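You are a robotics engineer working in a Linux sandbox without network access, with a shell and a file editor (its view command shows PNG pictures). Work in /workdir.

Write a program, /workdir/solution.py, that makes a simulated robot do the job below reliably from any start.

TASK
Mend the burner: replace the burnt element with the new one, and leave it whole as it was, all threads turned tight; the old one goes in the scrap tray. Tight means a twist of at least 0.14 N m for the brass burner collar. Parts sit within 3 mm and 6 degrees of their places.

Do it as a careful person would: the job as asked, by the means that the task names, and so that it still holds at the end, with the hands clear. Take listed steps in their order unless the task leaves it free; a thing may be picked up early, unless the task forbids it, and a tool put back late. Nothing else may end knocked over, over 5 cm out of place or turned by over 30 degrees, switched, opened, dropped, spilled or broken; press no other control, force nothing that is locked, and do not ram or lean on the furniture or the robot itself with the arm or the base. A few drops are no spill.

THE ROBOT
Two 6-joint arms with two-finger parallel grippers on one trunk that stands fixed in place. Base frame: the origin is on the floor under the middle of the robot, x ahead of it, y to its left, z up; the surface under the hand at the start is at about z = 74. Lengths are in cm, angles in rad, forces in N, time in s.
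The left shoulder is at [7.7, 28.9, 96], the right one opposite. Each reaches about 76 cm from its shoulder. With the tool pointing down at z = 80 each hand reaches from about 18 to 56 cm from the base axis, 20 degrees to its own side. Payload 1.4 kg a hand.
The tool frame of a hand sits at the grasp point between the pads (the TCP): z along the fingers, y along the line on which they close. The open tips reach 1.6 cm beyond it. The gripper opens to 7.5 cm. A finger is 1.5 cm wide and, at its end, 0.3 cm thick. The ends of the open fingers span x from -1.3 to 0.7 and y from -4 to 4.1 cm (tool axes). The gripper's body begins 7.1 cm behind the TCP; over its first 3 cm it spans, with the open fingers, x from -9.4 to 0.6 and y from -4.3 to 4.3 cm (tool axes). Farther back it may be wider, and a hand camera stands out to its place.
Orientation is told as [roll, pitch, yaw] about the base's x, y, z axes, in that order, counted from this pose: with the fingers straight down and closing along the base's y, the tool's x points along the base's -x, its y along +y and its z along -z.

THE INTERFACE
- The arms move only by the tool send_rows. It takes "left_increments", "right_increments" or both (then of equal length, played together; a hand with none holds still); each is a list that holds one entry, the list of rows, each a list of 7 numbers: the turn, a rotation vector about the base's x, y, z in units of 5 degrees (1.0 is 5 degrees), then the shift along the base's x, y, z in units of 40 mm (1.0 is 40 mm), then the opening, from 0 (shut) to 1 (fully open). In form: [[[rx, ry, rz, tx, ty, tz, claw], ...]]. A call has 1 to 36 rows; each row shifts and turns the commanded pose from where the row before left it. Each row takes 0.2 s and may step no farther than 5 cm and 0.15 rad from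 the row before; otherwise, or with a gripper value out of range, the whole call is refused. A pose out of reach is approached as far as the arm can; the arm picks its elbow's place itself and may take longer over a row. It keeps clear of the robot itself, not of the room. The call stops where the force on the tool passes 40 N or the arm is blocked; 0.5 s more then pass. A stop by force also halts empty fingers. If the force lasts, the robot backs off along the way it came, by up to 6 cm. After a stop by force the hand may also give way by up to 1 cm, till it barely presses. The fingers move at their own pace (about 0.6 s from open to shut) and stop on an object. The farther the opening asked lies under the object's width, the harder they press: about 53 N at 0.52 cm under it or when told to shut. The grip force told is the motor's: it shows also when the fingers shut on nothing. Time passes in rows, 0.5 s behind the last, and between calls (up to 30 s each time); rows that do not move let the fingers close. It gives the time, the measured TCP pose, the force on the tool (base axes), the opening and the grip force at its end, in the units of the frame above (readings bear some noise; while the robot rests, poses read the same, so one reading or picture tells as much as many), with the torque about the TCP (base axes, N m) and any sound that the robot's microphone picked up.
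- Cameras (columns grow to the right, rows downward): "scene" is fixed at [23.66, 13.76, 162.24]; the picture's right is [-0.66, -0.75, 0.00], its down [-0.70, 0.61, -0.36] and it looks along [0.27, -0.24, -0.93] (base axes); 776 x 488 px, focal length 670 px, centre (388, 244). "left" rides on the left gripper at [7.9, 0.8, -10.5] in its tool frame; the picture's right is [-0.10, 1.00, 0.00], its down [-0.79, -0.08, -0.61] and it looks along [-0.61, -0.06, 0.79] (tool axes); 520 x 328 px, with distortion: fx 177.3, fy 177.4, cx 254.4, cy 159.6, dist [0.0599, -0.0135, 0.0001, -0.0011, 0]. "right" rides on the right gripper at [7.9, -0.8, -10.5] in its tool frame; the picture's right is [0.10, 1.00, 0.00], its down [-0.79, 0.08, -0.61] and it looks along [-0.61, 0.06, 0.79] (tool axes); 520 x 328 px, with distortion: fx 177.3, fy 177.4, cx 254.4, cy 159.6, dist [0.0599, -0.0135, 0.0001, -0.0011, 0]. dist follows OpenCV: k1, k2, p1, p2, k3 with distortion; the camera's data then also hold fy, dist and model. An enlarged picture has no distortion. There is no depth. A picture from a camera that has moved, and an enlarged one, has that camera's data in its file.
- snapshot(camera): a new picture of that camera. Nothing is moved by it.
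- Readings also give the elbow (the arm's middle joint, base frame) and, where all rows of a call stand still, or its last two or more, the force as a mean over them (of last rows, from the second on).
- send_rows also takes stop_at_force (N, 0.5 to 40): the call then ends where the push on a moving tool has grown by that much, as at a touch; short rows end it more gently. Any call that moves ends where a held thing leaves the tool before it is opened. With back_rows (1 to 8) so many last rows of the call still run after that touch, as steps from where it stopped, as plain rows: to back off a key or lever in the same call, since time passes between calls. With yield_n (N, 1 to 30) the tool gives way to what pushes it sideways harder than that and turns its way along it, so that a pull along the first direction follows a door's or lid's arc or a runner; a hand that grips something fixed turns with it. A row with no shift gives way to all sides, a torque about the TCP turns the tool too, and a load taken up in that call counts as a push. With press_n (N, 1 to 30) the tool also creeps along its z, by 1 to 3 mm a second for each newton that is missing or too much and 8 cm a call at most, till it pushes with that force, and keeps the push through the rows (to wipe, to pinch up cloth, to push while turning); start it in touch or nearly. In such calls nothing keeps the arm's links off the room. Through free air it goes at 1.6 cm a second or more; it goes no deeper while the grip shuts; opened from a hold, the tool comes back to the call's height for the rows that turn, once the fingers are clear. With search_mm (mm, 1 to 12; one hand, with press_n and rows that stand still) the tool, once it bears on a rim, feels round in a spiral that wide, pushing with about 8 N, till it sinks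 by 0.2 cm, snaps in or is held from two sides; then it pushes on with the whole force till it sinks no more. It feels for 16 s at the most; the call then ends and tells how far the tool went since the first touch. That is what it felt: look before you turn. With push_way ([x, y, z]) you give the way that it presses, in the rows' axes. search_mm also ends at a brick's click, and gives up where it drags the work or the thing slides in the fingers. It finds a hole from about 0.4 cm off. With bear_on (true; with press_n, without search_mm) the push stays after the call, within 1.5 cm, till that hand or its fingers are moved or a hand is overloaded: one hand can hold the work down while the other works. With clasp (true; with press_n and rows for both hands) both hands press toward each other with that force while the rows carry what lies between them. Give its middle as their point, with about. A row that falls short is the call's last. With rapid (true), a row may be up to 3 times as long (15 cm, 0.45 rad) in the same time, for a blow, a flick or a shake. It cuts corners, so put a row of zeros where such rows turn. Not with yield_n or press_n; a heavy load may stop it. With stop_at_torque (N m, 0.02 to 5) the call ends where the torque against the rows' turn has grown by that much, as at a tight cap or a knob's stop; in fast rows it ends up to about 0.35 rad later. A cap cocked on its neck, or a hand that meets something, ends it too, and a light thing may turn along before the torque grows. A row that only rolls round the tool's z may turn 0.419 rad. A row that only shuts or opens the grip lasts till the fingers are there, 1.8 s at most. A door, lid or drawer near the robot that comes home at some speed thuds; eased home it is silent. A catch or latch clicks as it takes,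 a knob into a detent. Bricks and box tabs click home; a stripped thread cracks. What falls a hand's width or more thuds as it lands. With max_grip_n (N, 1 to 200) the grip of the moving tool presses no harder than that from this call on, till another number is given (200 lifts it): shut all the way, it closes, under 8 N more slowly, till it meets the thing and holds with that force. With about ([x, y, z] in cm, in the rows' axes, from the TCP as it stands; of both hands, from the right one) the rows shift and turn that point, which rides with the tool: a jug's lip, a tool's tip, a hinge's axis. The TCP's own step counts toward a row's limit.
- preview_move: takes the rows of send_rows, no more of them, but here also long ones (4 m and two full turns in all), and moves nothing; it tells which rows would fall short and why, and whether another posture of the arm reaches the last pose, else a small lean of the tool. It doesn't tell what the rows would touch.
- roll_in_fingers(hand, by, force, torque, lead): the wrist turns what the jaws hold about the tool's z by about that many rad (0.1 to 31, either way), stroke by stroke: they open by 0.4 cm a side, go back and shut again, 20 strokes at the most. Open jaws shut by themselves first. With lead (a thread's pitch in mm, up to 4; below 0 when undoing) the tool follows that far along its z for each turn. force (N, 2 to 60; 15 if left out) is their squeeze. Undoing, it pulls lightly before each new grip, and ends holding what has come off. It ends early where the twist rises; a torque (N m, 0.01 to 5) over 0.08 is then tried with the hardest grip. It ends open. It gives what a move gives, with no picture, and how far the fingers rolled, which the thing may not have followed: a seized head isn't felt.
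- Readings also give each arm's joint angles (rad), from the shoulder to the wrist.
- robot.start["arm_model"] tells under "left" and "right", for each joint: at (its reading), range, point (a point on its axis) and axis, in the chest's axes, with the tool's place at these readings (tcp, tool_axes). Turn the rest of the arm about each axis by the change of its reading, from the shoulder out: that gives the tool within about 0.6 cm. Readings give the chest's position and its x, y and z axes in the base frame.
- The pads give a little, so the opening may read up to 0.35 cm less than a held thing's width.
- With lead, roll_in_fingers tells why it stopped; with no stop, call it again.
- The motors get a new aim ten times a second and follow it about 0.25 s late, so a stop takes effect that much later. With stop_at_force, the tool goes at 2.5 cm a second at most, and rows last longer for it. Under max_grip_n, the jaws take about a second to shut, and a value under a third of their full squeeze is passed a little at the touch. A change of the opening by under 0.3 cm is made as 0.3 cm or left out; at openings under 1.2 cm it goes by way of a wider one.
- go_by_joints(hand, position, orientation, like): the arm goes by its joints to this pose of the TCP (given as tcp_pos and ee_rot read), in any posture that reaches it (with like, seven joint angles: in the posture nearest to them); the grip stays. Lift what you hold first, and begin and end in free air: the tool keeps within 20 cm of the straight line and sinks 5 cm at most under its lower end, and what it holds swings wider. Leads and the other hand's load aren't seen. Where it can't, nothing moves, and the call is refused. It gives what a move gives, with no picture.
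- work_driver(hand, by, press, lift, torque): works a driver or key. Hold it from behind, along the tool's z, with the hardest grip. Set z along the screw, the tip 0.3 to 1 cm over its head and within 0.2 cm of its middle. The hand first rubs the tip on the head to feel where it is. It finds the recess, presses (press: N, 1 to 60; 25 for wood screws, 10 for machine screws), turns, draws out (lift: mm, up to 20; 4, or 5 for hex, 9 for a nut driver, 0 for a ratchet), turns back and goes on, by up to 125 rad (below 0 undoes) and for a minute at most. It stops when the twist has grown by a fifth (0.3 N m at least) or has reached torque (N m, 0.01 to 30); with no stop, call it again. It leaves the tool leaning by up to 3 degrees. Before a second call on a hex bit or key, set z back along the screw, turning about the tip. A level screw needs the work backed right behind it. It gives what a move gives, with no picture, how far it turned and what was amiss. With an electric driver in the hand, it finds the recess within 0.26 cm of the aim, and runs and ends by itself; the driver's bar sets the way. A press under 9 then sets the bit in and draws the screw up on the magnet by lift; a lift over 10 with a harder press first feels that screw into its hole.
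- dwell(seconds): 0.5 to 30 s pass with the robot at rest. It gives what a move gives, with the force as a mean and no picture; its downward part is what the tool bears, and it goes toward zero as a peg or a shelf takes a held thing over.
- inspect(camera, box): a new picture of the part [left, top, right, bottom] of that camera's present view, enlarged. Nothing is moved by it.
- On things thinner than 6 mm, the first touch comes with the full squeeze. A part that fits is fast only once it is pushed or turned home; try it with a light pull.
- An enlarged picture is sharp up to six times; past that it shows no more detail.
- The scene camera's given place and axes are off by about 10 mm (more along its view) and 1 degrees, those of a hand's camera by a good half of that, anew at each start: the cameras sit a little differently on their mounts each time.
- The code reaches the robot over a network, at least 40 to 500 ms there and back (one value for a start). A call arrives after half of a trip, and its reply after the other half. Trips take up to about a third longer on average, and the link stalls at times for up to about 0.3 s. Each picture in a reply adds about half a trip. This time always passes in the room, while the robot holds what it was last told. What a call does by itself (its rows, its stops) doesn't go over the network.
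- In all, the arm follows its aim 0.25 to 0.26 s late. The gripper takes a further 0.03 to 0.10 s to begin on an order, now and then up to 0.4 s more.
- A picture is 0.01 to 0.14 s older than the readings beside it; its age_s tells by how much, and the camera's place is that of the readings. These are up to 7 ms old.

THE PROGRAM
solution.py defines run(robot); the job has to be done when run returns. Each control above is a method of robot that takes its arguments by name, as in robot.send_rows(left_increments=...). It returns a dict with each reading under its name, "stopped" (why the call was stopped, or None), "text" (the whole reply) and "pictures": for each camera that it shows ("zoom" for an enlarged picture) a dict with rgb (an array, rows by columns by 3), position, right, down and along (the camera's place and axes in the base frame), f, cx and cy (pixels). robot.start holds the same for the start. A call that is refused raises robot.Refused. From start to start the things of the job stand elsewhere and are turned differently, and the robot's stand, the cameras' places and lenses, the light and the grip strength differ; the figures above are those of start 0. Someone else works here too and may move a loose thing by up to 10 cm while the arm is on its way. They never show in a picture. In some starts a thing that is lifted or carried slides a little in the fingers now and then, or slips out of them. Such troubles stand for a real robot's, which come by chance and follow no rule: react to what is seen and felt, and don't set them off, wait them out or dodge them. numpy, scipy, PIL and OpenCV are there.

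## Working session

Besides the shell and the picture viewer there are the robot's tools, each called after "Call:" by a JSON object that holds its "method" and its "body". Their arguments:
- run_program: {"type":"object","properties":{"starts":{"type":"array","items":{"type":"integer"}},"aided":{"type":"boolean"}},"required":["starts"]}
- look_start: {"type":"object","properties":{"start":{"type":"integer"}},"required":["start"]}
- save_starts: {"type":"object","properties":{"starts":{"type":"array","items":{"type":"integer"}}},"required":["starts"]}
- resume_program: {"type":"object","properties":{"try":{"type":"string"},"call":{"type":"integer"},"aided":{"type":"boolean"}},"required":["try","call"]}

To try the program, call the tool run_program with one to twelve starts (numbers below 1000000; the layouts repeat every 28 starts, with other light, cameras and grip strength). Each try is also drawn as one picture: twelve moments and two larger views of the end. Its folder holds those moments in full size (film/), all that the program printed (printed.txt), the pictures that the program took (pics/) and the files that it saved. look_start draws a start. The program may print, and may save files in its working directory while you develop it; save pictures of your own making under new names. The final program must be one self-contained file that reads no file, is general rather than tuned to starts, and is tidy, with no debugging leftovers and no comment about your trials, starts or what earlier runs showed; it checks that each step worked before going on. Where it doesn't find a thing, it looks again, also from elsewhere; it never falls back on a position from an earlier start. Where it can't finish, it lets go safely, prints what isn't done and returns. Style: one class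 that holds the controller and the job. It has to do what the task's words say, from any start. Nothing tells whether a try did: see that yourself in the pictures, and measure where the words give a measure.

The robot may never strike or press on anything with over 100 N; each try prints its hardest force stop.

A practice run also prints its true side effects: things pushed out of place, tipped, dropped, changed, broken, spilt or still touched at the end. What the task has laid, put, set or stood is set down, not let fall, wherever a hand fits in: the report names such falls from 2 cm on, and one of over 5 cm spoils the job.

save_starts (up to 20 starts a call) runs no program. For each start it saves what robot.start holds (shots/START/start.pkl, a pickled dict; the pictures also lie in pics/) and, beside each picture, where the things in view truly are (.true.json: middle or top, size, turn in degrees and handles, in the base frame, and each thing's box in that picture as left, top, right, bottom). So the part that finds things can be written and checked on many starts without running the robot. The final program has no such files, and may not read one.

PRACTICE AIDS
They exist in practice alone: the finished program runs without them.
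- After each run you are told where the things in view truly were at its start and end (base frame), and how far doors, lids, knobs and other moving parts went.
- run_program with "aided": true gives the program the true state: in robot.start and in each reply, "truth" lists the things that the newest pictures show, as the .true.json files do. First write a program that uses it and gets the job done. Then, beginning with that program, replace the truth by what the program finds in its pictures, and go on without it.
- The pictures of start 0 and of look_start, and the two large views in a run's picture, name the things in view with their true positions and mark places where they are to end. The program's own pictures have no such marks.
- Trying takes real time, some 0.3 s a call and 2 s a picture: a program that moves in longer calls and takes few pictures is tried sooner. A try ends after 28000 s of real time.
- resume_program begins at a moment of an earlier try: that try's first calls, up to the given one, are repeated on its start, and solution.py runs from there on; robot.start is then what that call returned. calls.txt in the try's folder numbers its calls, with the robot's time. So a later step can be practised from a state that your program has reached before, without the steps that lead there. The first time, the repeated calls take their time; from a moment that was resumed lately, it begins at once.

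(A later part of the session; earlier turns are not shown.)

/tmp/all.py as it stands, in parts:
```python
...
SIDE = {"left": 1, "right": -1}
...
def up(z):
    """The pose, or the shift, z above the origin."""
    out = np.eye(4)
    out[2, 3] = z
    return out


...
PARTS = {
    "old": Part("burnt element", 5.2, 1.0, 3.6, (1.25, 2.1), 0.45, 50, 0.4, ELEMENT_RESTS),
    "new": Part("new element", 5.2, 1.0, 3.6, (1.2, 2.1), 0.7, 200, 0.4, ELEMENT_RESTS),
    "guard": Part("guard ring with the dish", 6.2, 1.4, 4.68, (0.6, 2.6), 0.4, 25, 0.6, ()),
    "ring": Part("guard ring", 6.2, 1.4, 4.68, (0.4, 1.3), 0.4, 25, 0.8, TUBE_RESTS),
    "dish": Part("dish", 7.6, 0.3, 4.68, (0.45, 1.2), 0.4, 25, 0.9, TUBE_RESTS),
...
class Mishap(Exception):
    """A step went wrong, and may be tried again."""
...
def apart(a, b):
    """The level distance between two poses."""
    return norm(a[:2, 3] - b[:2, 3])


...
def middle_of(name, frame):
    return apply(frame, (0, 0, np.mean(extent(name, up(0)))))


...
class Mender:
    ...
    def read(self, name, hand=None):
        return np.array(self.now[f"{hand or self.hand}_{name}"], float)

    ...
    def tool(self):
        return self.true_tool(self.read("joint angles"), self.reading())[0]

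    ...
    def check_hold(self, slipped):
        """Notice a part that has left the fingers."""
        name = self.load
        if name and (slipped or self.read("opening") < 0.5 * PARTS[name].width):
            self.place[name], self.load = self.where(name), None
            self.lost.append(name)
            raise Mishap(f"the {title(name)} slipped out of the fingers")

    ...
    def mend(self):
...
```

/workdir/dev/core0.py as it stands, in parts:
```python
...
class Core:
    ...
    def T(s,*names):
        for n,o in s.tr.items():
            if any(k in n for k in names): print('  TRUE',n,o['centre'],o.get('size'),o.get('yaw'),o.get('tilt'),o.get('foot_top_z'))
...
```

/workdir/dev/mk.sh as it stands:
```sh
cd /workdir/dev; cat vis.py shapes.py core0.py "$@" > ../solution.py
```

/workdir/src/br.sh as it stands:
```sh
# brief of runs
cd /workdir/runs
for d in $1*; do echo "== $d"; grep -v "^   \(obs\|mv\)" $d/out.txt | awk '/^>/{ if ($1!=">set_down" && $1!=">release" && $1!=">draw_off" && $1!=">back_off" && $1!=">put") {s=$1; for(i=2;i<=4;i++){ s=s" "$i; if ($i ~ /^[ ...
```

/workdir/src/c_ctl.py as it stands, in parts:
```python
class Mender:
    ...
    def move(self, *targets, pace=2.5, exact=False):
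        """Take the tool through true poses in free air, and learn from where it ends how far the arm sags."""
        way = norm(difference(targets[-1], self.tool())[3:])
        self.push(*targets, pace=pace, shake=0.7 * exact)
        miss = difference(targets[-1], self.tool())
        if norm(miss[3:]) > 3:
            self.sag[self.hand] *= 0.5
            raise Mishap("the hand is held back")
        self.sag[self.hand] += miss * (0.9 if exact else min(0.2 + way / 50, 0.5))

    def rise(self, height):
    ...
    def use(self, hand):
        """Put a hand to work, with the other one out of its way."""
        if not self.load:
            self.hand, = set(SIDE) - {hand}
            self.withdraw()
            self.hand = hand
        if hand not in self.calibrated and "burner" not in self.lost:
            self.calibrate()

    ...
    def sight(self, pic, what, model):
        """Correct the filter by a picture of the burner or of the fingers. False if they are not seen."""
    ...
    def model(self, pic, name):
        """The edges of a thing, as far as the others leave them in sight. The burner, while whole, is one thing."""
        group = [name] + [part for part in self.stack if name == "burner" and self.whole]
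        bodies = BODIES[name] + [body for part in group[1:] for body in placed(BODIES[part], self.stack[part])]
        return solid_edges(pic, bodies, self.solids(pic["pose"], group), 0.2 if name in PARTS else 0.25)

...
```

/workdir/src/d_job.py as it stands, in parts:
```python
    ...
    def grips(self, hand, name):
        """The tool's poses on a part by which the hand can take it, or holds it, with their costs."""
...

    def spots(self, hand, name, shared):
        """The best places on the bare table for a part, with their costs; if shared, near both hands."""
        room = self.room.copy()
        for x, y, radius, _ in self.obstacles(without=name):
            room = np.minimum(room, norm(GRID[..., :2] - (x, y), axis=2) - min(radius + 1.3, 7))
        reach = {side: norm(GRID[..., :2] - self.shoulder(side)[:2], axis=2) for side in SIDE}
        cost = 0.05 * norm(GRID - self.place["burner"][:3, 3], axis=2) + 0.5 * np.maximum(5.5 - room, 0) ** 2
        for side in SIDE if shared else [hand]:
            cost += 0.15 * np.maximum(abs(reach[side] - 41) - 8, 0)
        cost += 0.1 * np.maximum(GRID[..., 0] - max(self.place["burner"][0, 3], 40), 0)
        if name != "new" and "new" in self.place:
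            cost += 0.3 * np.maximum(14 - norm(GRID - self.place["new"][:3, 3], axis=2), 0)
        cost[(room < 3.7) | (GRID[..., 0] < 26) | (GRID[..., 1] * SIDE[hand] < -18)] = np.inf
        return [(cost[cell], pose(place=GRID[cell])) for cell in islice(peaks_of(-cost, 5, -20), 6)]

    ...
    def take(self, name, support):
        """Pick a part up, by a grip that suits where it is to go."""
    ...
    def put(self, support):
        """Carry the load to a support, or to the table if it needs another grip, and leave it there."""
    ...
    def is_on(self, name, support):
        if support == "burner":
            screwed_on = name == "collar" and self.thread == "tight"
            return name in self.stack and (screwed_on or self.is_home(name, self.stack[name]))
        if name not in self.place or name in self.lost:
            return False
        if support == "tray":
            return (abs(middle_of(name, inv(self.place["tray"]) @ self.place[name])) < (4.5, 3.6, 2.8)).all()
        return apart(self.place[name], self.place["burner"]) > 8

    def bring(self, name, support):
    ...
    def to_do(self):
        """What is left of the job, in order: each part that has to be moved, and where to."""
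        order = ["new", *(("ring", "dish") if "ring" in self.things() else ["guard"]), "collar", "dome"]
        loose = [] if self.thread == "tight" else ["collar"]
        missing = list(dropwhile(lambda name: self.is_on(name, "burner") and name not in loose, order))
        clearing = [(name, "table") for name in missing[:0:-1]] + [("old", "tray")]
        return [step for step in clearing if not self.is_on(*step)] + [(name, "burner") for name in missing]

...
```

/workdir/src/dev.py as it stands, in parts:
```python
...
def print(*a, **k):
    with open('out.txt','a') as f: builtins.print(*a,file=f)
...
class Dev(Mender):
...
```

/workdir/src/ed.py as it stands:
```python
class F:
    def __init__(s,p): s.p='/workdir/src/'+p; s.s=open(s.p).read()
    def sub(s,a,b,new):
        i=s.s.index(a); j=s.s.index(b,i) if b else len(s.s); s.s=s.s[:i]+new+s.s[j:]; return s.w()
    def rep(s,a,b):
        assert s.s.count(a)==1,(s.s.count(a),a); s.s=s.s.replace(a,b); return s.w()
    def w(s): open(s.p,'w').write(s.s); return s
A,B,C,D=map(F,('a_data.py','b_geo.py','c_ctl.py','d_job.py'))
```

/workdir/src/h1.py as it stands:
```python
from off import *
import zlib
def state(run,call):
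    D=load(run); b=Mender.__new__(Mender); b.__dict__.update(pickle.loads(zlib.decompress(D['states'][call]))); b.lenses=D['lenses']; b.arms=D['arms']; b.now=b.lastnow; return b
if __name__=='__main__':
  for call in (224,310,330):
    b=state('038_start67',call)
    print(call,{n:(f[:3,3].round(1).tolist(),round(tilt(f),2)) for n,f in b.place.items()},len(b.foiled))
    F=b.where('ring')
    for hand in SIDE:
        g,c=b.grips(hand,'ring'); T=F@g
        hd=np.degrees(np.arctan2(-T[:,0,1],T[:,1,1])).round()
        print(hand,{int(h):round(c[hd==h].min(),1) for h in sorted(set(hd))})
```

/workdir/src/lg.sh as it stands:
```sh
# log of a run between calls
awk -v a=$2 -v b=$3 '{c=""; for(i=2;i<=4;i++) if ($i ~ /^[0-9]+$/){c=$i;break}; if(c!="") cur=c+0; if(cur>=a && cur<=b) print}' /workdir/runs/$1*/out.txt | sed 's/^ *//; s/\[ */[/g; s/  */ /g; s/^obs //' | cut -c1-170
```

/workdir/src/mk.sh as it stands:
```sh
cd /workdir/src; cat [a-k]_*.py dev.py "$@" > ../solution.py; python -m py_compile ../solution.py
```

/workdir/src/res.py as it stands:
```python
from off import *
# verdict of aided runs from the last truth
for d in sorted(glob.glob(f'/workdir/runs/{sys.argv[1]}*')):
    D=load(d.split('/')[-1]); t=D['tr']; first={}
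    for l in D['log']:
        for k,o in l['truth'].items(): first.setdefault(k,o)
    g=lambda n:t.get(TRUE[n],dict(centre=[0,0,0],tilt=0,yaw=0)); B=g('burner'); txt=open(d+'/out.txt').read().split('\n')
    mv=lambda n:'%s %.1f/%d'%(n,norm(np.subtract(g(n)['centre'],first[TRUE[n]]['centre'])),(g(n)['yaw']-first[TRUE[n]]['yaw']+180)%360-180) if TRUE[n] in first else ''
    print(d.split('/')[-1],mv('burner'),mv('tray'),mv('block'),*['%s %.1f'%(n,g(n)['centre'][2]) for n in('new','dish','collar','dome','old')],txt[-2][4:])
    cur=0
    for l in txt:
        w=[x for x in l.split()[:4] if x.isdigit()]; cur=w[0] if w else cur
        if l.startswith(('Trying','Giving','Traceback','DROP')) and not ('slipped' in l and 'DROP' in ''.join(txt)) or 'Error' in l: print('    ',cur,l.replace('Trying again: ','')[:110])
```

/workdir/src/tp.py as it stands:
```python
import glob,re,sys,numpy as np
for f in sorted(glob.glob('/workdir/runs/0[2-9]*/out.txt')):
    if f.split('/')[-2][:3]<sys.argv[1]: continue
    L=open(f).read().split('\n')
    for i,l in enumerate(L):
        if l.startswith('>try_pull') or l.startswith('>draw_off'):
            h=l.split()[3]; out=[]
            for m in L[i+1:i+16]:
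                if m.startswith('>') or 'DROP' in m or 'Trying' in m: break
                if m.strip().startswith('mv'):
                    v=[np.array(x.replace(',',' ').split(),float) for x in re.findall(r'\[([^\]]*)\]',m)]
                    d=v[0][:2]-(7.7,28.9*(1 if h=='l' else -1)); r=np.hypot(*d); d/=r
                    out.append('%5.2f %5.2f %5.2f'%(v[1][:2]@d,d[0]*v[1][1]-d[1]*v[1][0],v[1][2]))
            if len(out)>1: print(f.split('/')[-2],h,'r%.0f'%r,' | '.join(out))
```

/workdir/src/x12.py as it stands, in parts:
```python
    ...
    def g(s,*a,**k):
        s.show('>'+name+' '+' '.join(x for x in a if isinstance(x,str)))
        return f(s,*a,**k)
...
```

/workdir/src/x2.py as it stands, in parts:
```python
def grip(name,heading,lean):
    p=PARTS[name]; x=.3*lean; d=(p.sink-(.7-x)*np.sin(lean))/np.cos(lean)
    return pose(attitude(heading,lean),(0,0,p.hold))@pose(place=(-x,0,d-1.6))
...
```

View /workdir/view/a.png

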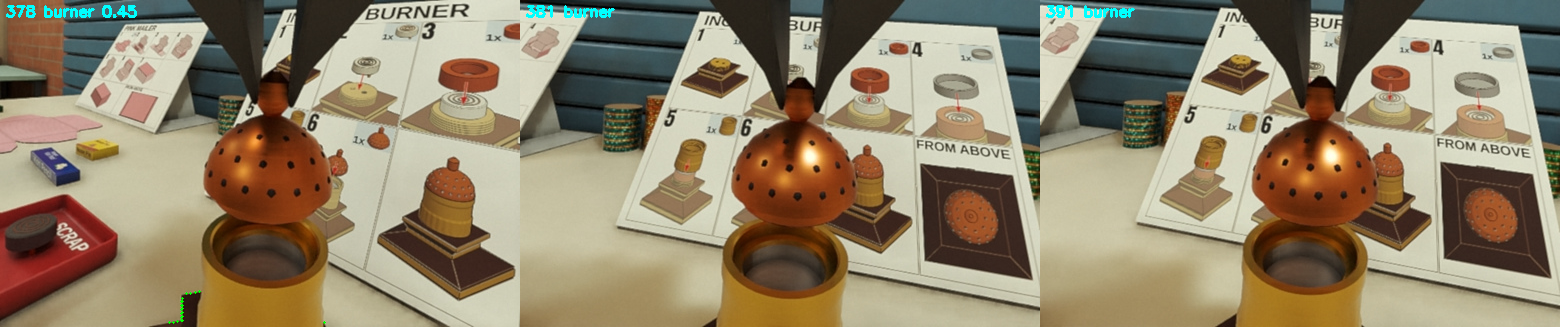

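```bash
cd /workdir/src && sh lg.sh 038_start63 270 325 | head -70; python tp.py 038 | head -20
```

```text
270 collar 0.81 [52.61 -23.42 73.99] t0.2 y75 true [51.8, -22.4, 76.5] t0 y158 err [0.8 -1.02 0.04]
mv 271 ~ [52.2 -23.4 76.9] miss [0.05 -0.09 -0.01] 0.006 sag [0. 0.15 -0.32] [-1.7, -0.6, 1.1]
272 collar 0.84 [52.61 -23.28 73.98] t0.2 y75 true [51.8, -22.4, 76.5] t0 y158 err [0.8 -0.87 0.03]
mv 274 [52.2 -23.4 78.8] miss [0.05 0.03 0.12] 0.006 sag [0.04 0.07 -0.33] [0.0, -0.1, -2.3]
275 collar H 0.85 [52.52 -23.36 75.83] t0.4 y75 true [51.7, -22.4, 78.3] t0 y158 err [0.83 -0.94 0.08]
>put burner 275 518.7 r [52.17 -23.4 78.81] F [0.0, -0.1, -2.3] M [0.03, 0.0, 0.01] op 5.81 30.2
mv 276 [47.2 -11.5 89.5] miss [-0.12 -0.12 0.2 ] 0.007 sag [0.04 0.07 -0.33] [1.6, 0.5, -1.5]
mv 277 [47. -11.5 88.6] miss [0.02 -0.08 0.03] 0.009 sag [-0.02 0.01 -0.23] [2.1, 0.6, -2.4]
278 collar H 0.89 [47.36 -11.37 85.6 ] t0.5 y86 true [46.4, -10.5, 88.1] t1 y170 err [0.99 -0.87 0.05]
279 burner 0.76 [47.42 -11.46 74. ] t0.1 y87 true [46.5, -10.7, 77.1] t0 y-92 err [0.93 -0.76 0. ]
>seat 279 524.7 r [47.01 -11.45 88.54] F [2.1, 0.6, -2.4] M [-0.02, 0.0, -0.02] op 5.81 31.0
mv 280 ~ [47.1 -11.7 87.3] miss [0.06 0.1 -0.19] 0.003 sag [-0.01 -0.01 -0.22] [1.9, -0.3, -1.4]
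281 burner 0.78 [47.44 -11.45 74. ] t0.1 y87 true [46.5, -10.7, 77.1] t0 y-92 err [0.94 -0.75 0. ]
282 collar H 0.88 [47.42 -11.55 84.34] t0.2 y87 true [46.5, -10.8, 86.9] t0 y170 err [0.92 -0.75 -0.01]
mv 283 ~ [47.1 -11.6 86.2] miss [0.05 0.01 0.44] 0.007 sag [0.04 0.08 -0.39] [-1.8, -0.3, -1.4]
284 burner 0.78 [47.42 -11.42 74. ] t0.1 y87 true [46.5, -10.7, 77.1] t0 y-92 err [0.92 -0.72 0. ]
285 collar H 0.82 [47.44 -11.51 83.22] t0.4 y87 true [46.5, -10.8, 85.8] t1 y170 err [0.96 -0.7 -0.04]
mv 286 ~ [47.1 -11.5 86.7] miss [0.02 -0.02 -0.08] 0.004 sag [0.08 0.1 0. ] [-0.6, -0.3, -0.6]
287 burner 0.80 [47.42 -11.41 74. ] t0.1 y87 true [46.5, -10.7, 77.1] t0 y-92 err [0.93 -0.71 0. ]
288 collar H 0.89 [47.45 -11.39 83.71] t0.3 y87 true [46.5, -10.7, 86.3] t0 y170 err [0.95 -0.7 -0.04]
mv 289 [47.2 -11.5 86.6] miss [-0.12 -0.01 -0.19] 0.001 sag [0.09 0.08 -0.07] [-2.8, -1.9, -0.9]
mv 290 [47.1 -11.5 86.2] miss [0.04 -0. -0.07] 0.003 sag [0.09 0.08 -0.07] [0.1, -0.4, -1.3]
mv 291 [47.1 -11.6 85.9] miss [0.03 0.02 -0.13] 0.006 sag [0.09 0.08 -0.07] [-0.7, -0.9, -1.2]
mv 292 [47.3 -11.5 85.9] miss [-0.16 -0.07 -0.4 ] 0.003 sag [0.09 0.08 -0.07] [-0.3, -0.3, -0.8]
mv 293 [47.4 -11.5 91.8] miss [-0.16 0.01 -0.18] 0.003 sag [0.09 0.08 -0.07] [-0.6, 0.3, -2.6]
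mv 294 [47.5 -11.4 92.7] miss [0.01 0.02 0.26] 0.008 sag [0.04 0.08 -0.13] [1.9, 1.1, -0.9]
295 burner 0.78 [47.41 -11.38 74. ] t0.1 y87 true [46.5, -10.7, 77.1] t0 y-92 err [0.92 -0.68 0. ]
296 guard S 0.87 [47.49 -11.37 80.31] t0.2 y87 true [46.6, -10.6, 81.1] t0 y-89 err [0.89 -0.78 0.06]
Trying again: the collar caught on its way down.
>back_off 296 547.7 r [47.46 -11.46 92.72] F [1.9, 1.1, -0.9] M [-0.01, 0.01, -0.01] op 5.81 30.7
mv 297 [47.5 -11.4 98.2] miss [-0.05 -0.04 0.21] 0.010 sag [0.04 0.09 -0.07] [-0.6, -1.3, -3.1]
>put burner 297 551.3 r [47.52 -11.42 98.21] F [-0.6, -1.3, -3.1] M [-0.02, -0.05, -0.03] op 5.81 30.8
mv 298 [47. -11.6 88.8] miss [0.09 0.06 -0.14] 0.004 sag [0.03 0.08 -0. ] [-1.0, -0.4, -2.0]
299 collar H 0.88 [47.34 -11.44 85.8 ] t0.2 y87 true [46.3, -10.6, 88.4] t0 y170 err [1.04 -0.84 -0.05]
300 burner 0.77 [47.43 -11.4 74. ] t0.1 y87 true [46.5, -10.7, 77.1] t0 y-92 err [0.93 -0.7 0. ]
>seat 300 553.9 r [46.95 -11.5 88.78] F [-1.0, -0.4, -2.0] M [-0.02, 0.03, 0.04] op 5.81 31.0
mv 301 ~ [47.1 -11.5 87.2] miss [0.07 -0.07 -0. ] 0.004 sag [0.06 0.1 -0.06] [-0.5, -0.4, -1.4]
302 burner 0.78 [47.41 -11.37 74. ] t0.1 y87 true [46.5, -10.7, 77.1] t0 y-92 err [0.92 -0.67 0. ]
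303 collar H 0.87 [47.41 -11.36 84.14] t0.1 y86 true [46.5, -10.7, 86.7] t0 y170 err [0.92 -0.66 -0.01]
mv 304 ~ [47.2 -11.4 86.8] miss [-0.06 -0.06 -0.14] 0.008 sag [0.12 0.04 -0.06] [0.9, 0.5, -1.3]
305 burner 0.77 [47.41 -11.36 74. ] t0.1 y87 true [46.5, -10.7, 77.1] t0 y-92 err [0.91 -0.66 0. ]
306 collar H 0.89 [47.54 -11.32 83.79] t0.3 y87 true [46.6, -10.7, 86.4] t0 y170 err [0.92 -0.62 -0.06]
mv 307 ~ [47.1 -11.5 86.5] miss [-0.04 -0. 0.13] 0.005 sag [0.07 -0.01 -0.18] [-0.6, 0.2, -1.6]
308 burner 0.76 [47.4 -11.33 74. ] t0.1 y87 true [46.5, -10.7, 77.1] t0 y-92 err [0.91 -0.63 0. ]
309 collar H 0.87 [47.46 -11.38 83.49] t0.3 y87 true [46.5, -10.7, 86.0] t0 y170 err [0.98 -0.68 0.04]
mv 310 [47.1 -11.5 86.2] miss [-0.01 0.02 -0.05] 0.004 sag [0.04 -0.02 -0.06] [1.1, -0.3, -1.6]
mv 311 [47.1 -11.5 86. ] miss [-0.01 -0.01 -0.16] 0.002 sag [0.04 -0.02 -0.06] [-0.6, -0.6, -0.9]
mv 312 [47.2 -11.5 85.7] miss [-0.07 0.01 -0.13] 0.006 sag [0.04 -0.02 -0.06] [1.2, 1.5, -1.4]
mv 313 [47. -11.5 85.4] miss [0.12 0.04 -0.07] 0.005 sag [0.04 -0.02 -0.06] [1.1, 0.2, -1.6]
mv 314 [47. -11.5 85. ] miss [0.11 0.04 -0.06] 0.004 sag [0.04 -0.02 -0.06] [-1.9, -1.4, -1.8]
mv 315 [47.1 -11.5 84.8] miss [0.02 -0. -0.08] 0.002 sag [0.04 -0.02 -0.06] [1.3, 0.0, -0.6]
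mv 316 [47. -11.5 84.5] miss [0.06 0.01 -0.09] 0.002 sag [0.04 -0.02 -0.06] [0.5, -0.4, -1.1]
mv 317 [47.1 -11.4 84.1] miss [0.02 -0.04 0.01] 0.003 sag [0.04 -0.02 -0.06] [1.2, -0.3, -1.1]
mv 318 [47.1 -11.5 83.9] miss [0.01 -0. -0.13] 0.003 sag [0.04 -0.02 -0.06] [-0.2, 0.4, -0.5]
mv 319 [47.1 -11.5 83.5] miss [-0.01 0.05 -0.04] 0.004 sag [0.04 -0.02 -0.06] [-1.0, 0.1, -1.6]
mv 320 ~ [47.1 -11.5 82.9] miss [-0.02 0.07 -0.42] 0.007 sag [0.04 -0.02 -0.06] [-1.5, -0.6, -1.1]
321 burner 0.81 [47.41 -11.38 74. ] t0.1 y87 true [46.5, -10.7, 77.1] t0 y-92 err [0.91 -0.68 0. ]
322 collar H 0.87 [47.46 -11.36 79.91] t0.1 y87 true [46.5, -10.7, 82.5] t0 y167 err [0.96 -0.67 -0.04]
>release burner 322 583.7 r [47.11 -11.51 82.87] F [-1.5, -0.6, -1.1] M [-0.06, -0.07, -0.03] op 5.78 29.2
mv 323 [47.1 -11.5 82.9] miss [0. 0. -0.1] 0.000 sag [0.04 -0.02 -0.06] [-1.3, -0.4, -1.6]
mv 325 [47.3 -11.5 89.4] miss [-0.04 0.06 -0.09] 0.006 sag [0.04 -0.02 -0.06] [-0.3, -1.1, -0.7]
038_start57 r r44  0.07 -0.04  0.29 |  0.08  0.05  0.10 | -0.00 -0.07  0.13
038_start63 r r43  0.16 -0.06 -0.04 |  0.28  0.04  0.25 | -0.20  0.04 -0.17
038_start64 r r45  0.03 -0.00 -0.01 |  0.13  0.02  0.14 | -0.10  0.04  0.25
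038_start66 r r41  0.05 -0.03  0.07 |  0.08 -0.03  0.10 | -0.14 -0.02  0.10
038_start67 r r40  0.14  0.01 -0.05 | -0.01 -0.09 -0.20 |  0.14  0.06  0.20
038_start68 r r45  0.01 -0.12  0.12 | -0.01 -0.07 -0.13 | -0.08 -0.06  0.29
038_start69 r r36  0.02 -0.02 -0.05 |  0.12  0.02 -0.06 | -0.16  0.01 -0.04
038_start70 r r44  0.17 -0.09  0.20 |  0.16 -0.01  0.13 | -0.12 -0.03  0.16
038_start71 r r41 -0.14 -0.04 -0.24 | -0.15 -0.06 -1.57
038_start71 r r41  0.23 -0.07  0.13 |  0.04 -0.03 -0.12
038_start71 r r41 -0.01 -0.04  0.14 | -0.03  0.11 -0.03 | -0.11 -0.10  0.07
038_start72 r r26  0.10 -0.05 -0.25 |  0.09 -0.02 -0.21
038_start72 r r26  0.06 -0.11 -0.12 |  0.08 -0.02 -0.08 | -0.06  0.12 -0.30
```

```bash
cd /workdir/src && sh lg.sh 038_start71 95 185 | grep -v '^mv' | cut -c1-130 | head -50; sh lg.sh 038_start71 130 139 | cut -c1-130
```

```text
96 burner 0.86 [45.12 -12.36 74. ] t0.0 y52 true [45.9, -13.0, 77.1] t0 y-39 err [-0.78 0.64 0. ]
97 collar S 0.85 [45.14 -12.4 79.73] t0.4 y52 true [45.9, -13.0, 82.3] t0 y48 err [-0.75 0.58 -0.02]
103 burner 0.91 [45.06 -12.3 74. ] t0.0 y52 true [45.9, -13.0, 77.1] t0 y-38 err [-0.84 0.7 0. ]
104 collar S 0.88 [45.08 -12.32 79.85] t0.3 y52 true [45.9, -13.0, 82.4] t0 y-177 err [-0.81 0.66 -0. ]
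110 burner 0.80 [45.07 -12.33 74. ] t0.0 y52 true [45.9, -13.1, 77.1] t0 y-38 err [-0.83 0.77 0. ]
111 collar S 0.87 [45.09 -12.36 79.94] t0.3 y52 true [45.9, -13.1, 82.5] t0 y-43 err [-0.81 0.73 -0.01]
117 burner 0.87 [45.05 -12.32 74. ] t0.0 y52 true [45.9, -13.1, 77.1] t0 y-38 err [-0.85 0.78 0. ]
118 collar S 0.88 [45.08 -12.36 79.94] t0.4 y52 true [45.9, -13.1, 82.5] t0 y91 err [-0.81 0.73 -0.01]
124 burner 0.86 [45.03 -12.29 74. ] t0.0 y52 true [45.9, -13.1, 77.1] t0 y-38 err [-0.87 0.81 0. ]
125 collar S 0.87 [45.05 -12.35 79.94] t0.3 y52 true [45.9, -13.1, 82.5] t0 y-135 err [-0.84 0.74 -0.01]
>take collar table 126 271.9 r [44.53 -12.15 87.72] F [0.8, 0.7, -0.1] M [0.01, 0.01, 0.05] op 7.46 0.1
129 burner 0.90 [45.04 -12.29 74. ] t0.0 y52 true [45.9, -13.1, 77.1] t0 y-38 err [-0.86 0.81 0. ]
131 burner 0.94 [45.06 -12.27 74. ] t0.0 y52 true [45.9, -13.1, 77.1] t0 y-38 err [-0.84 0.83 0. ]
>draw_off 132 287.2 r [44.86 -12.38 82.98] F [-0.01, 0.13, 0.61] M [0.04, 0.02, 0.0] op 5.85 31.9
135 collar H 0.83 [45.08 -12.29 79.94] t0.3 y53 true [45.9, -13.1, 82.5] t0 y-129 err [-0.8 0.81 -0.01]
Trying again: the collar is not free yet.
>back_off 136 294.7 r [44.98 -12.35 84.52] F [1.4, 0.1, 9.4] M [-0.13, 0.12, 0.01] op 5.85 32.4
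>unscrew 139 300.3 r [44.79 -12.39 90.45] F [-0.6, 0.5, -0.2] M [0.0, -0.04, -0.01] op 7.46 0.1
142 burner 0.97 [45.06 -12.28 74. ] t0.0 y52 true [45.9, -13.1, 77.1] t0 y-38 err [-0.84 0.82 0. ]
144 burner 0.80 [45.08 -12.33 74. ] t0.0 y52 true [45.9, -13.1, 77.1] t0 y-38 err [-0.82 0.77 0. ]
150 burner 0.89 [45.07 -12.32 74. ] t0.0 y52 true [45.9, -13.1, 77.1] t0 y-38 err [-0.83 0.78 0. ]
151 collar S 0.83 [45.1 -12.38 79.94] t0.4 y52 true [45.9, -13.1, 82.5] t0 y5 err [-0.79 0.71 -0.01]
157 burner 0.90 [45.05 -12.32 74. ] t0.0 y52 true [45.9, -13.1, 77.1] t0 y-38 err [-0.85 0.78 0. ]
158 collar S 0.85 [45.08 -12.36 79.93] t0.4 y52 true [45.9, -13.1, 82.5] t0 y138 err [-0.81 0.73 -0.02]
164 burner 0.79 [45.07 -12.37 74. ] t0.0 y52 true [45.9, -13.1, 77.1] t0 y-38 err [-0.83 0.73 0. ]
165 collar S 0.84 [45.1 -12.39 79.93] t0.3 y52 true [45.9, -13.1, 82.5] t0 y-88 err [-0.79 0.69 -0.02]
>take collar table 166 365.1 r [44.68 -12.06 87.81] F [1.2, -0.1, -0.3] M [-0.01, -0.03, 0.0] op 7.46 0.0
169 burner 0.92 [45.09 -12.3 74. ] t0.0 y52 true [45.9, -13.1, 77.1] t0 y-38 err [-0.81 0.8 0. ]
171 burner 0.90 [45.11 -12.29 74. ] t0.0 y52 true [45.9, -13.1, 77.1] t0 y-38 err [-0.79 0.81 0. ]
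>draw_off 172 380.4 r [44.82 -12.42 82.83] F [-0.05, 0.1, 0.29] M [-0.02, 0.04, 0.01] op 5.85 32.3
175 collar H 0.87 [44.86 -12.31 81.24] t0.4 y52 true [45.7, -13.1, 83.8] t0 y-88 err [-0.82 0.8 -0.01]
!! 177 stopped in row 6 (right hand): the held thing left the tool; the commanded pose is now the measured one ['stopped in row 6 
Trying again: the collar slipped out of the fingers.
>back_off 177 391.0 r [45.02 -12.35 87.59] F [-1.2, -0.7, 1.3] M [-0.03, 0.04, -0.05] op 1.66 0.1
>find collar 180 396.9 r [44.42 -12.49 92.87] F [-1.1, -0.5, -1.4] M [0.02, 0.01, 0.01] op 1.69 0.1
182 burner 0.71 [45.09 -12.3 74. ] t0.0 y52 true [45.9, -13.1, 77.1] t0 y-38 err [-0.81 0.8 0. ]
>take collar table 183 398.8 r [44.03 -12.81 92.97] F [1.9, 0.2, -0.2] M [0.0, 0.02, 0.01] op 1.69 0.1
mv 130 ~ [44.9 -12.4 83. ] miss [-0.14 -0.07 -0.1 ] 0.006 sag [0.22 -0.04 0.01] [1.1, -0.6, 0.4]
131 burner 0.94 [45.06 -12.27 74. ] t0.0 y52 true [45.9, -13.1, 77.1] t0 y-38 err [-0.84 0.83 0. ]
>draw_off 132 287.2 r [44.86 -12.38 82.98] F [-0.01, 0.13, 0.61] M [0.04, 0.02, 0.0] op 5.85 31.9
mv 133 ~ [45. -12.4 84.7] miss [-0.11 -0.09 -0.24] 0.013 sag [0.1 -0.1 -0.08] [-2.5, -0.8, -0.1]
135 collar H 0.83 [45.08 -12.29 79.94] t0.3 y53 true [45.9, -13.1, 82.5] t0 y-129 err [-0.8 0.81 -0.01]
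mv 136 [45. -12.4 84.5] miss [-0.11 -0.11 -1.57] 0.012 sag [0.1 -0.1 -0.08] [1.4, 0.1, 9.4]
Trying again: the collar is not free yet.
>back_off 136 294.7 r [44.98 -12.35 84.52] F [1.4, 0.1, 9.4] M [-0.13, 0.12, 0.01] op 5.85 32.4
mv 137 [45. -12.4 84.6] miss [-0. 0.01 -0.12] 0.002 sag [0.1 -0.1 -0.08] [-4.3, -1.5, 0.7]
mv 139 [44.8 -12.4 90.4] miss [0.18 0.05 0.11] 0.001 sag [0.1 -0.1 -0.08] [-0.6, 0.5, -0.2]
>unscrew 139 300.3 r [44.79 -12.39 90.45] F [-0.6, 0.5, -0.2] M [0.0, -0.04, -0.01] op 7.46 0.1
```

```bash
cd /workdir/src && cp c_ctl.py d_job.py old/ && cat > e1.py <<'E'
from ed import *
C.rep('''        if norm(miss[3:]) > 3:
            self.sag[self.hand] *= 0.5
            raise Mishap("the hand is held back")
        self.sag[self.hand] += miss * (0.9 if exact else min(0.2 + way / 50, 0.5))
''','''        if norm(miss[3:]) > 3 or exact and miss[5] < -0.7:
            self.sag[self.hand] *= 0.5
            raise Mishap("the hand is held back")
        gain = 0.9 if exact else min(0.2 + way / 50, 0.5)
        self.sag[self.hand] = np.clip(self.sag[self.hand] + gain * miss, -1.3, 1.5)
''')
C.rep('''        """The edges of a thing, as far as the others leave them in sight. The burner, while whole, is one thing."""
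        group = [name] + [part for part in self.stack if name == "burner" and self.whole]
''','''        """The edges of a thing, as far as the others leave them in sight. Parts sure to be in the burner count to it."""
        sure = [part for part in self.stack if self.whole or part == "collar" and self.thread == "tight"]
        group = [name] + sure * (name == "burner")
''')
D.rep('''        return apart(self.place[name], self.place["burner"]) > 8
''','''        return norm(middle_of(name, inv(self.place["burner"]) @ self.place[name])[:2]) > 6.5
''')
D.rep('''        if not self.load:
            self.take(name, support)
        self.put(support)
''','''        if not self.load:
            if neighbour := self.in_the_way(name):
                name, support = neighbour, "table"
            self.take(name, support)
        self.put(support)
''')
D.rep('''    def spots(self, hand, name, shared):
''','''    def in_the_way(self, name):
        """The part to move first if one on the table is so hemmed in by others that it has no good grip."""
        if name not in self.place:
            return None
        crowd = [other for other in self.place if other in PARTS and apart(self.place[other], self.place[name]) < 7.5]
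        if len(crowd) < 2:
            return None
        costs = {other: min(self.grips(hand, other)[1].min(initial=np.inf) for hand in SIDE) for other in crowd}
        own, easiest = costs.pop(name), min(costs, key=costs.get)
        return easiest if own > max(costs[easiest], 2.5) else None

    def spots(self, hand, name, shared):
''')
E
python e1.py && cat > h3.py <<'E'
from h1 import *
for call in (224,297,310):
    b=state('038_start67',call); b.foiled=[]
    print(call,b.to_do(),{o:round(min(b.grips(h,o)[1].min(initial=np.inf) for h in SIDE),1) for o in b.place if o in PARTS},b.in_the_way('ring'))
E
python h3.py | sed 's/np.float64//g'; awk 'length>120{print FILENAME": "FNR}' [a-k]_*.py
```

```text
224 [('old', 'tray'), ('new', 'burner'), ('ring', 'burner'), ('dish', 'burner'), ('collar', 'burner'), ('dome', 'burner')] {'new': (0.7), 'dome': (0.0), 'collar': (0.0), 'dish': (0.4), 'ring': (3.9)} dome
297 [('ring', 'burner'), ('dish', 'burner'), ('collar', 'burner'), ('dome', 'burner')] {'dome': (0.0), 'collar': (0.0), 'dish': (0.4), 'ring': (3.6), 'old': (0.6)} dome
310 [('ring', 'burner'), ('dish', 'burner'), ('collar', 'burner'), ('dome', 'burner')] {'dome': (0.0), 'collar': (0.0), 'dish': (0.4), 'old': (0.6), 'ring': (3.8)} dome
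c_ctl.py: 322
```

```bash
cd /workdir/src && cat > e1.py <<'E'
from ed import *
C.rep('''        """The edges of a thing, as far as the others leave them in sight. Parts sure to be in the burner count to it."""
''','''        """The edges of a thing that the others leave in sight. The burner's include those of parts sure to be in it."""
''')
E
python e1.py; awk 'length>120{print FILENAME": "FNR}' [a-k]_*.py
cat > x13.py <<'E'
LIMIT=1300
import random
seen=Counter(); _push=Dev.push
def push(s,*t,**k):
    if s.load and len(t)>3 and k.get('pace')==2 and apart(t[0],t[-1])>6:
        key=(s.load,apart(s.tool(),s.place['burner'])<3); seen[key]+=1; g=random.Random(int(s.now['clock']*10))
        if seen[key]==1 and g.random()<.4:
            j=g.randint(3,len(t)-1); _push(s,*t[:j],**k); T=s.tool(); print('DROP',s.calls,key,T[:3,3].round(0))
            n=s.load; s.load=None
            s.claw[s.hand]=min(1,(s.read('opening')+.8)/7.5); _push(s,up(.3)@T); _push(s,up(1)@T); s.load=n; s.claw[s.hand]=0; s.check_hold(True)
    return _push(s,*t,**k)
Dev.push=push
def job(b): b.mend()
E
cat > x9.py <<'E'
RESUME=('038_start67',224)
def job(b): b.mend()
E
sh mk.sh x9.py
```

```text
(no output)
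```

Call:
{"method": "resume_program", "body": {"try": "038_start67", "call": 224, "aided": true}}

```text
start 67: the program ran to its end; ended at 1143 s after 333 calls; force stops 0; side effects: none; picture: runs/039_start67/film.png
truly, at the start (base frame, cm): incense burner middle [46.7, -17.2, 77.1], turned -125.0 degrees; new element middle [29.8, -17.1, 75.2], turned -134.0 degrees; pierced copper dome middle [46.7, -17.2, 86.5], turned -125.0 degrees; brass burner collar middle [46.7, -17.2, 81.7], turned -125.0 degrees; scrap tray top [37.3, 8.0, 74.4], turned -90.0 degrees; scrap tray middle [37.3, 8.0, 75.1], turned -90.0 degrees; spares block middle [37.3, -36.5, 74.8], turned -90.0 degrees; kohl pencil box middle [45.3, 27.5, 74.8], turned -93.0 degrees; pink mailer right inner wall middle [33.1, 35.1, 74.1], turned to 0.0 degrees (shut 90.0, open 0.0); leaflet middle [66.3, -14.2, 87.3], turned -90.0 degrees
truly, at the end (base frame, cm): incense burner middle [46.7, -17.2, 77.1], turned -125.0 degrees; new element middle [46.7, -17.1, 80.4], turned 55.0 degrees; pierced copper dome middle [46.7, -17.3, 86.5], turned -126.0 degrees; brass burner collar middle [46.7, -17.2, 81.7], turned 138.0 degrees; burnt element middle [37.8, 8.6, 75.6], turned -90.0 degrees; scrap tray top [37.3, 8.0, 74.4], turned -90.0 degrees; spares block middle [37.3, -36.5, 74.8], turned -90.0 degrees; pink mailer right inner wall middle [33.1, 35.1, 74.1], turned to 0.0 degrees (shut 90.0, open 0.0); pink mailer right wall top middle [33.1, 38.5, 74.1], turned to 0.0 degrees (shut 90.0, open 0.0); pink mailer right outer wall middle [33.1, 42.0, 74.1], turned to -0.0 degrees (shut 90.0, open 0.0); pink mailer right front ear middle [24.4, 43.0, 74.1],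 turned to -0.0 degrees (shut 90.0, open 0.0); pink mailer right back ear middle [41.8, 43.0, 74.1], turned to 0.0 degrees (shut 90.0, open 0.0); kohl pencil box middle [45.3, 27.5, 74.8], turned -93.0 degrees; nose pin box middle [52.5, 30.0, 74.9], turned -86.0 degrees; pink mailer middle [33.1, 55.0, 74.1], turned -90.0 degrees; pink mailer right lid wing middle [50.6, 44.0, 74.1], turned to 0.0 degrees (shut 90.0, open 0.0)
truly, parts that move: pink mailer right inner wall turns from 90 (shut) to 0 (open) degrees: 0 at the start, 0 to 0 on the way, 0 at the end; pink mailer right wall top turns from 90 (shut) to 0 (open) degrees: 0 at the start, 0 to 0 on the way, 0 at the end; pink mailer right outer wall turns from 90 (shut) to 0 (open) degrees: -0 at the start, -0 to -0 on the way, -0 at the end; pink mailer right front ear turns from 90 (shut) to 0 (open) degrees: -0 at the start, -0 to -0 on the way, -0 at the end; pink mailer right back ear turns from 90 (shut) to 0 (open) degrees: 0 at the start, 0 to 0 on the way, 0 at the end; pink mailer right lid wing turns from 90 (shut) to 0 (open) degrees: 0 at the start, 0 to 0 on the way, 0 at the end; pink mailer front wall turns from 90 (shut) to 0 (open) degrees: 0 at the start, 0 to 0 on the way, 0 at the end
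```

```bash
cd /workdir/src && sh br.sh 039 | cut -c1-600; python res.py 039; sh mk.sh x13.py
```

```text
== 039_start67
     pins 248 True y43 true [29.8, -17.1, 75.2] t0 y-134 err [-0.31  0.11  0.02]
  Trying again: the dish is not where it was.
  The burner is mended.
  END calls 557 clock 1142.5 real 883 cpu 43
039_start67 burner 0.0/0 tray 0.0/0 block 0.0/0 new 80.4 dish 82.4 collar 81.7 dome 86.5 old 75.6 calls 557 clock 1142.5 real 883 cpu 43
     334 the dish is not where it was.
```

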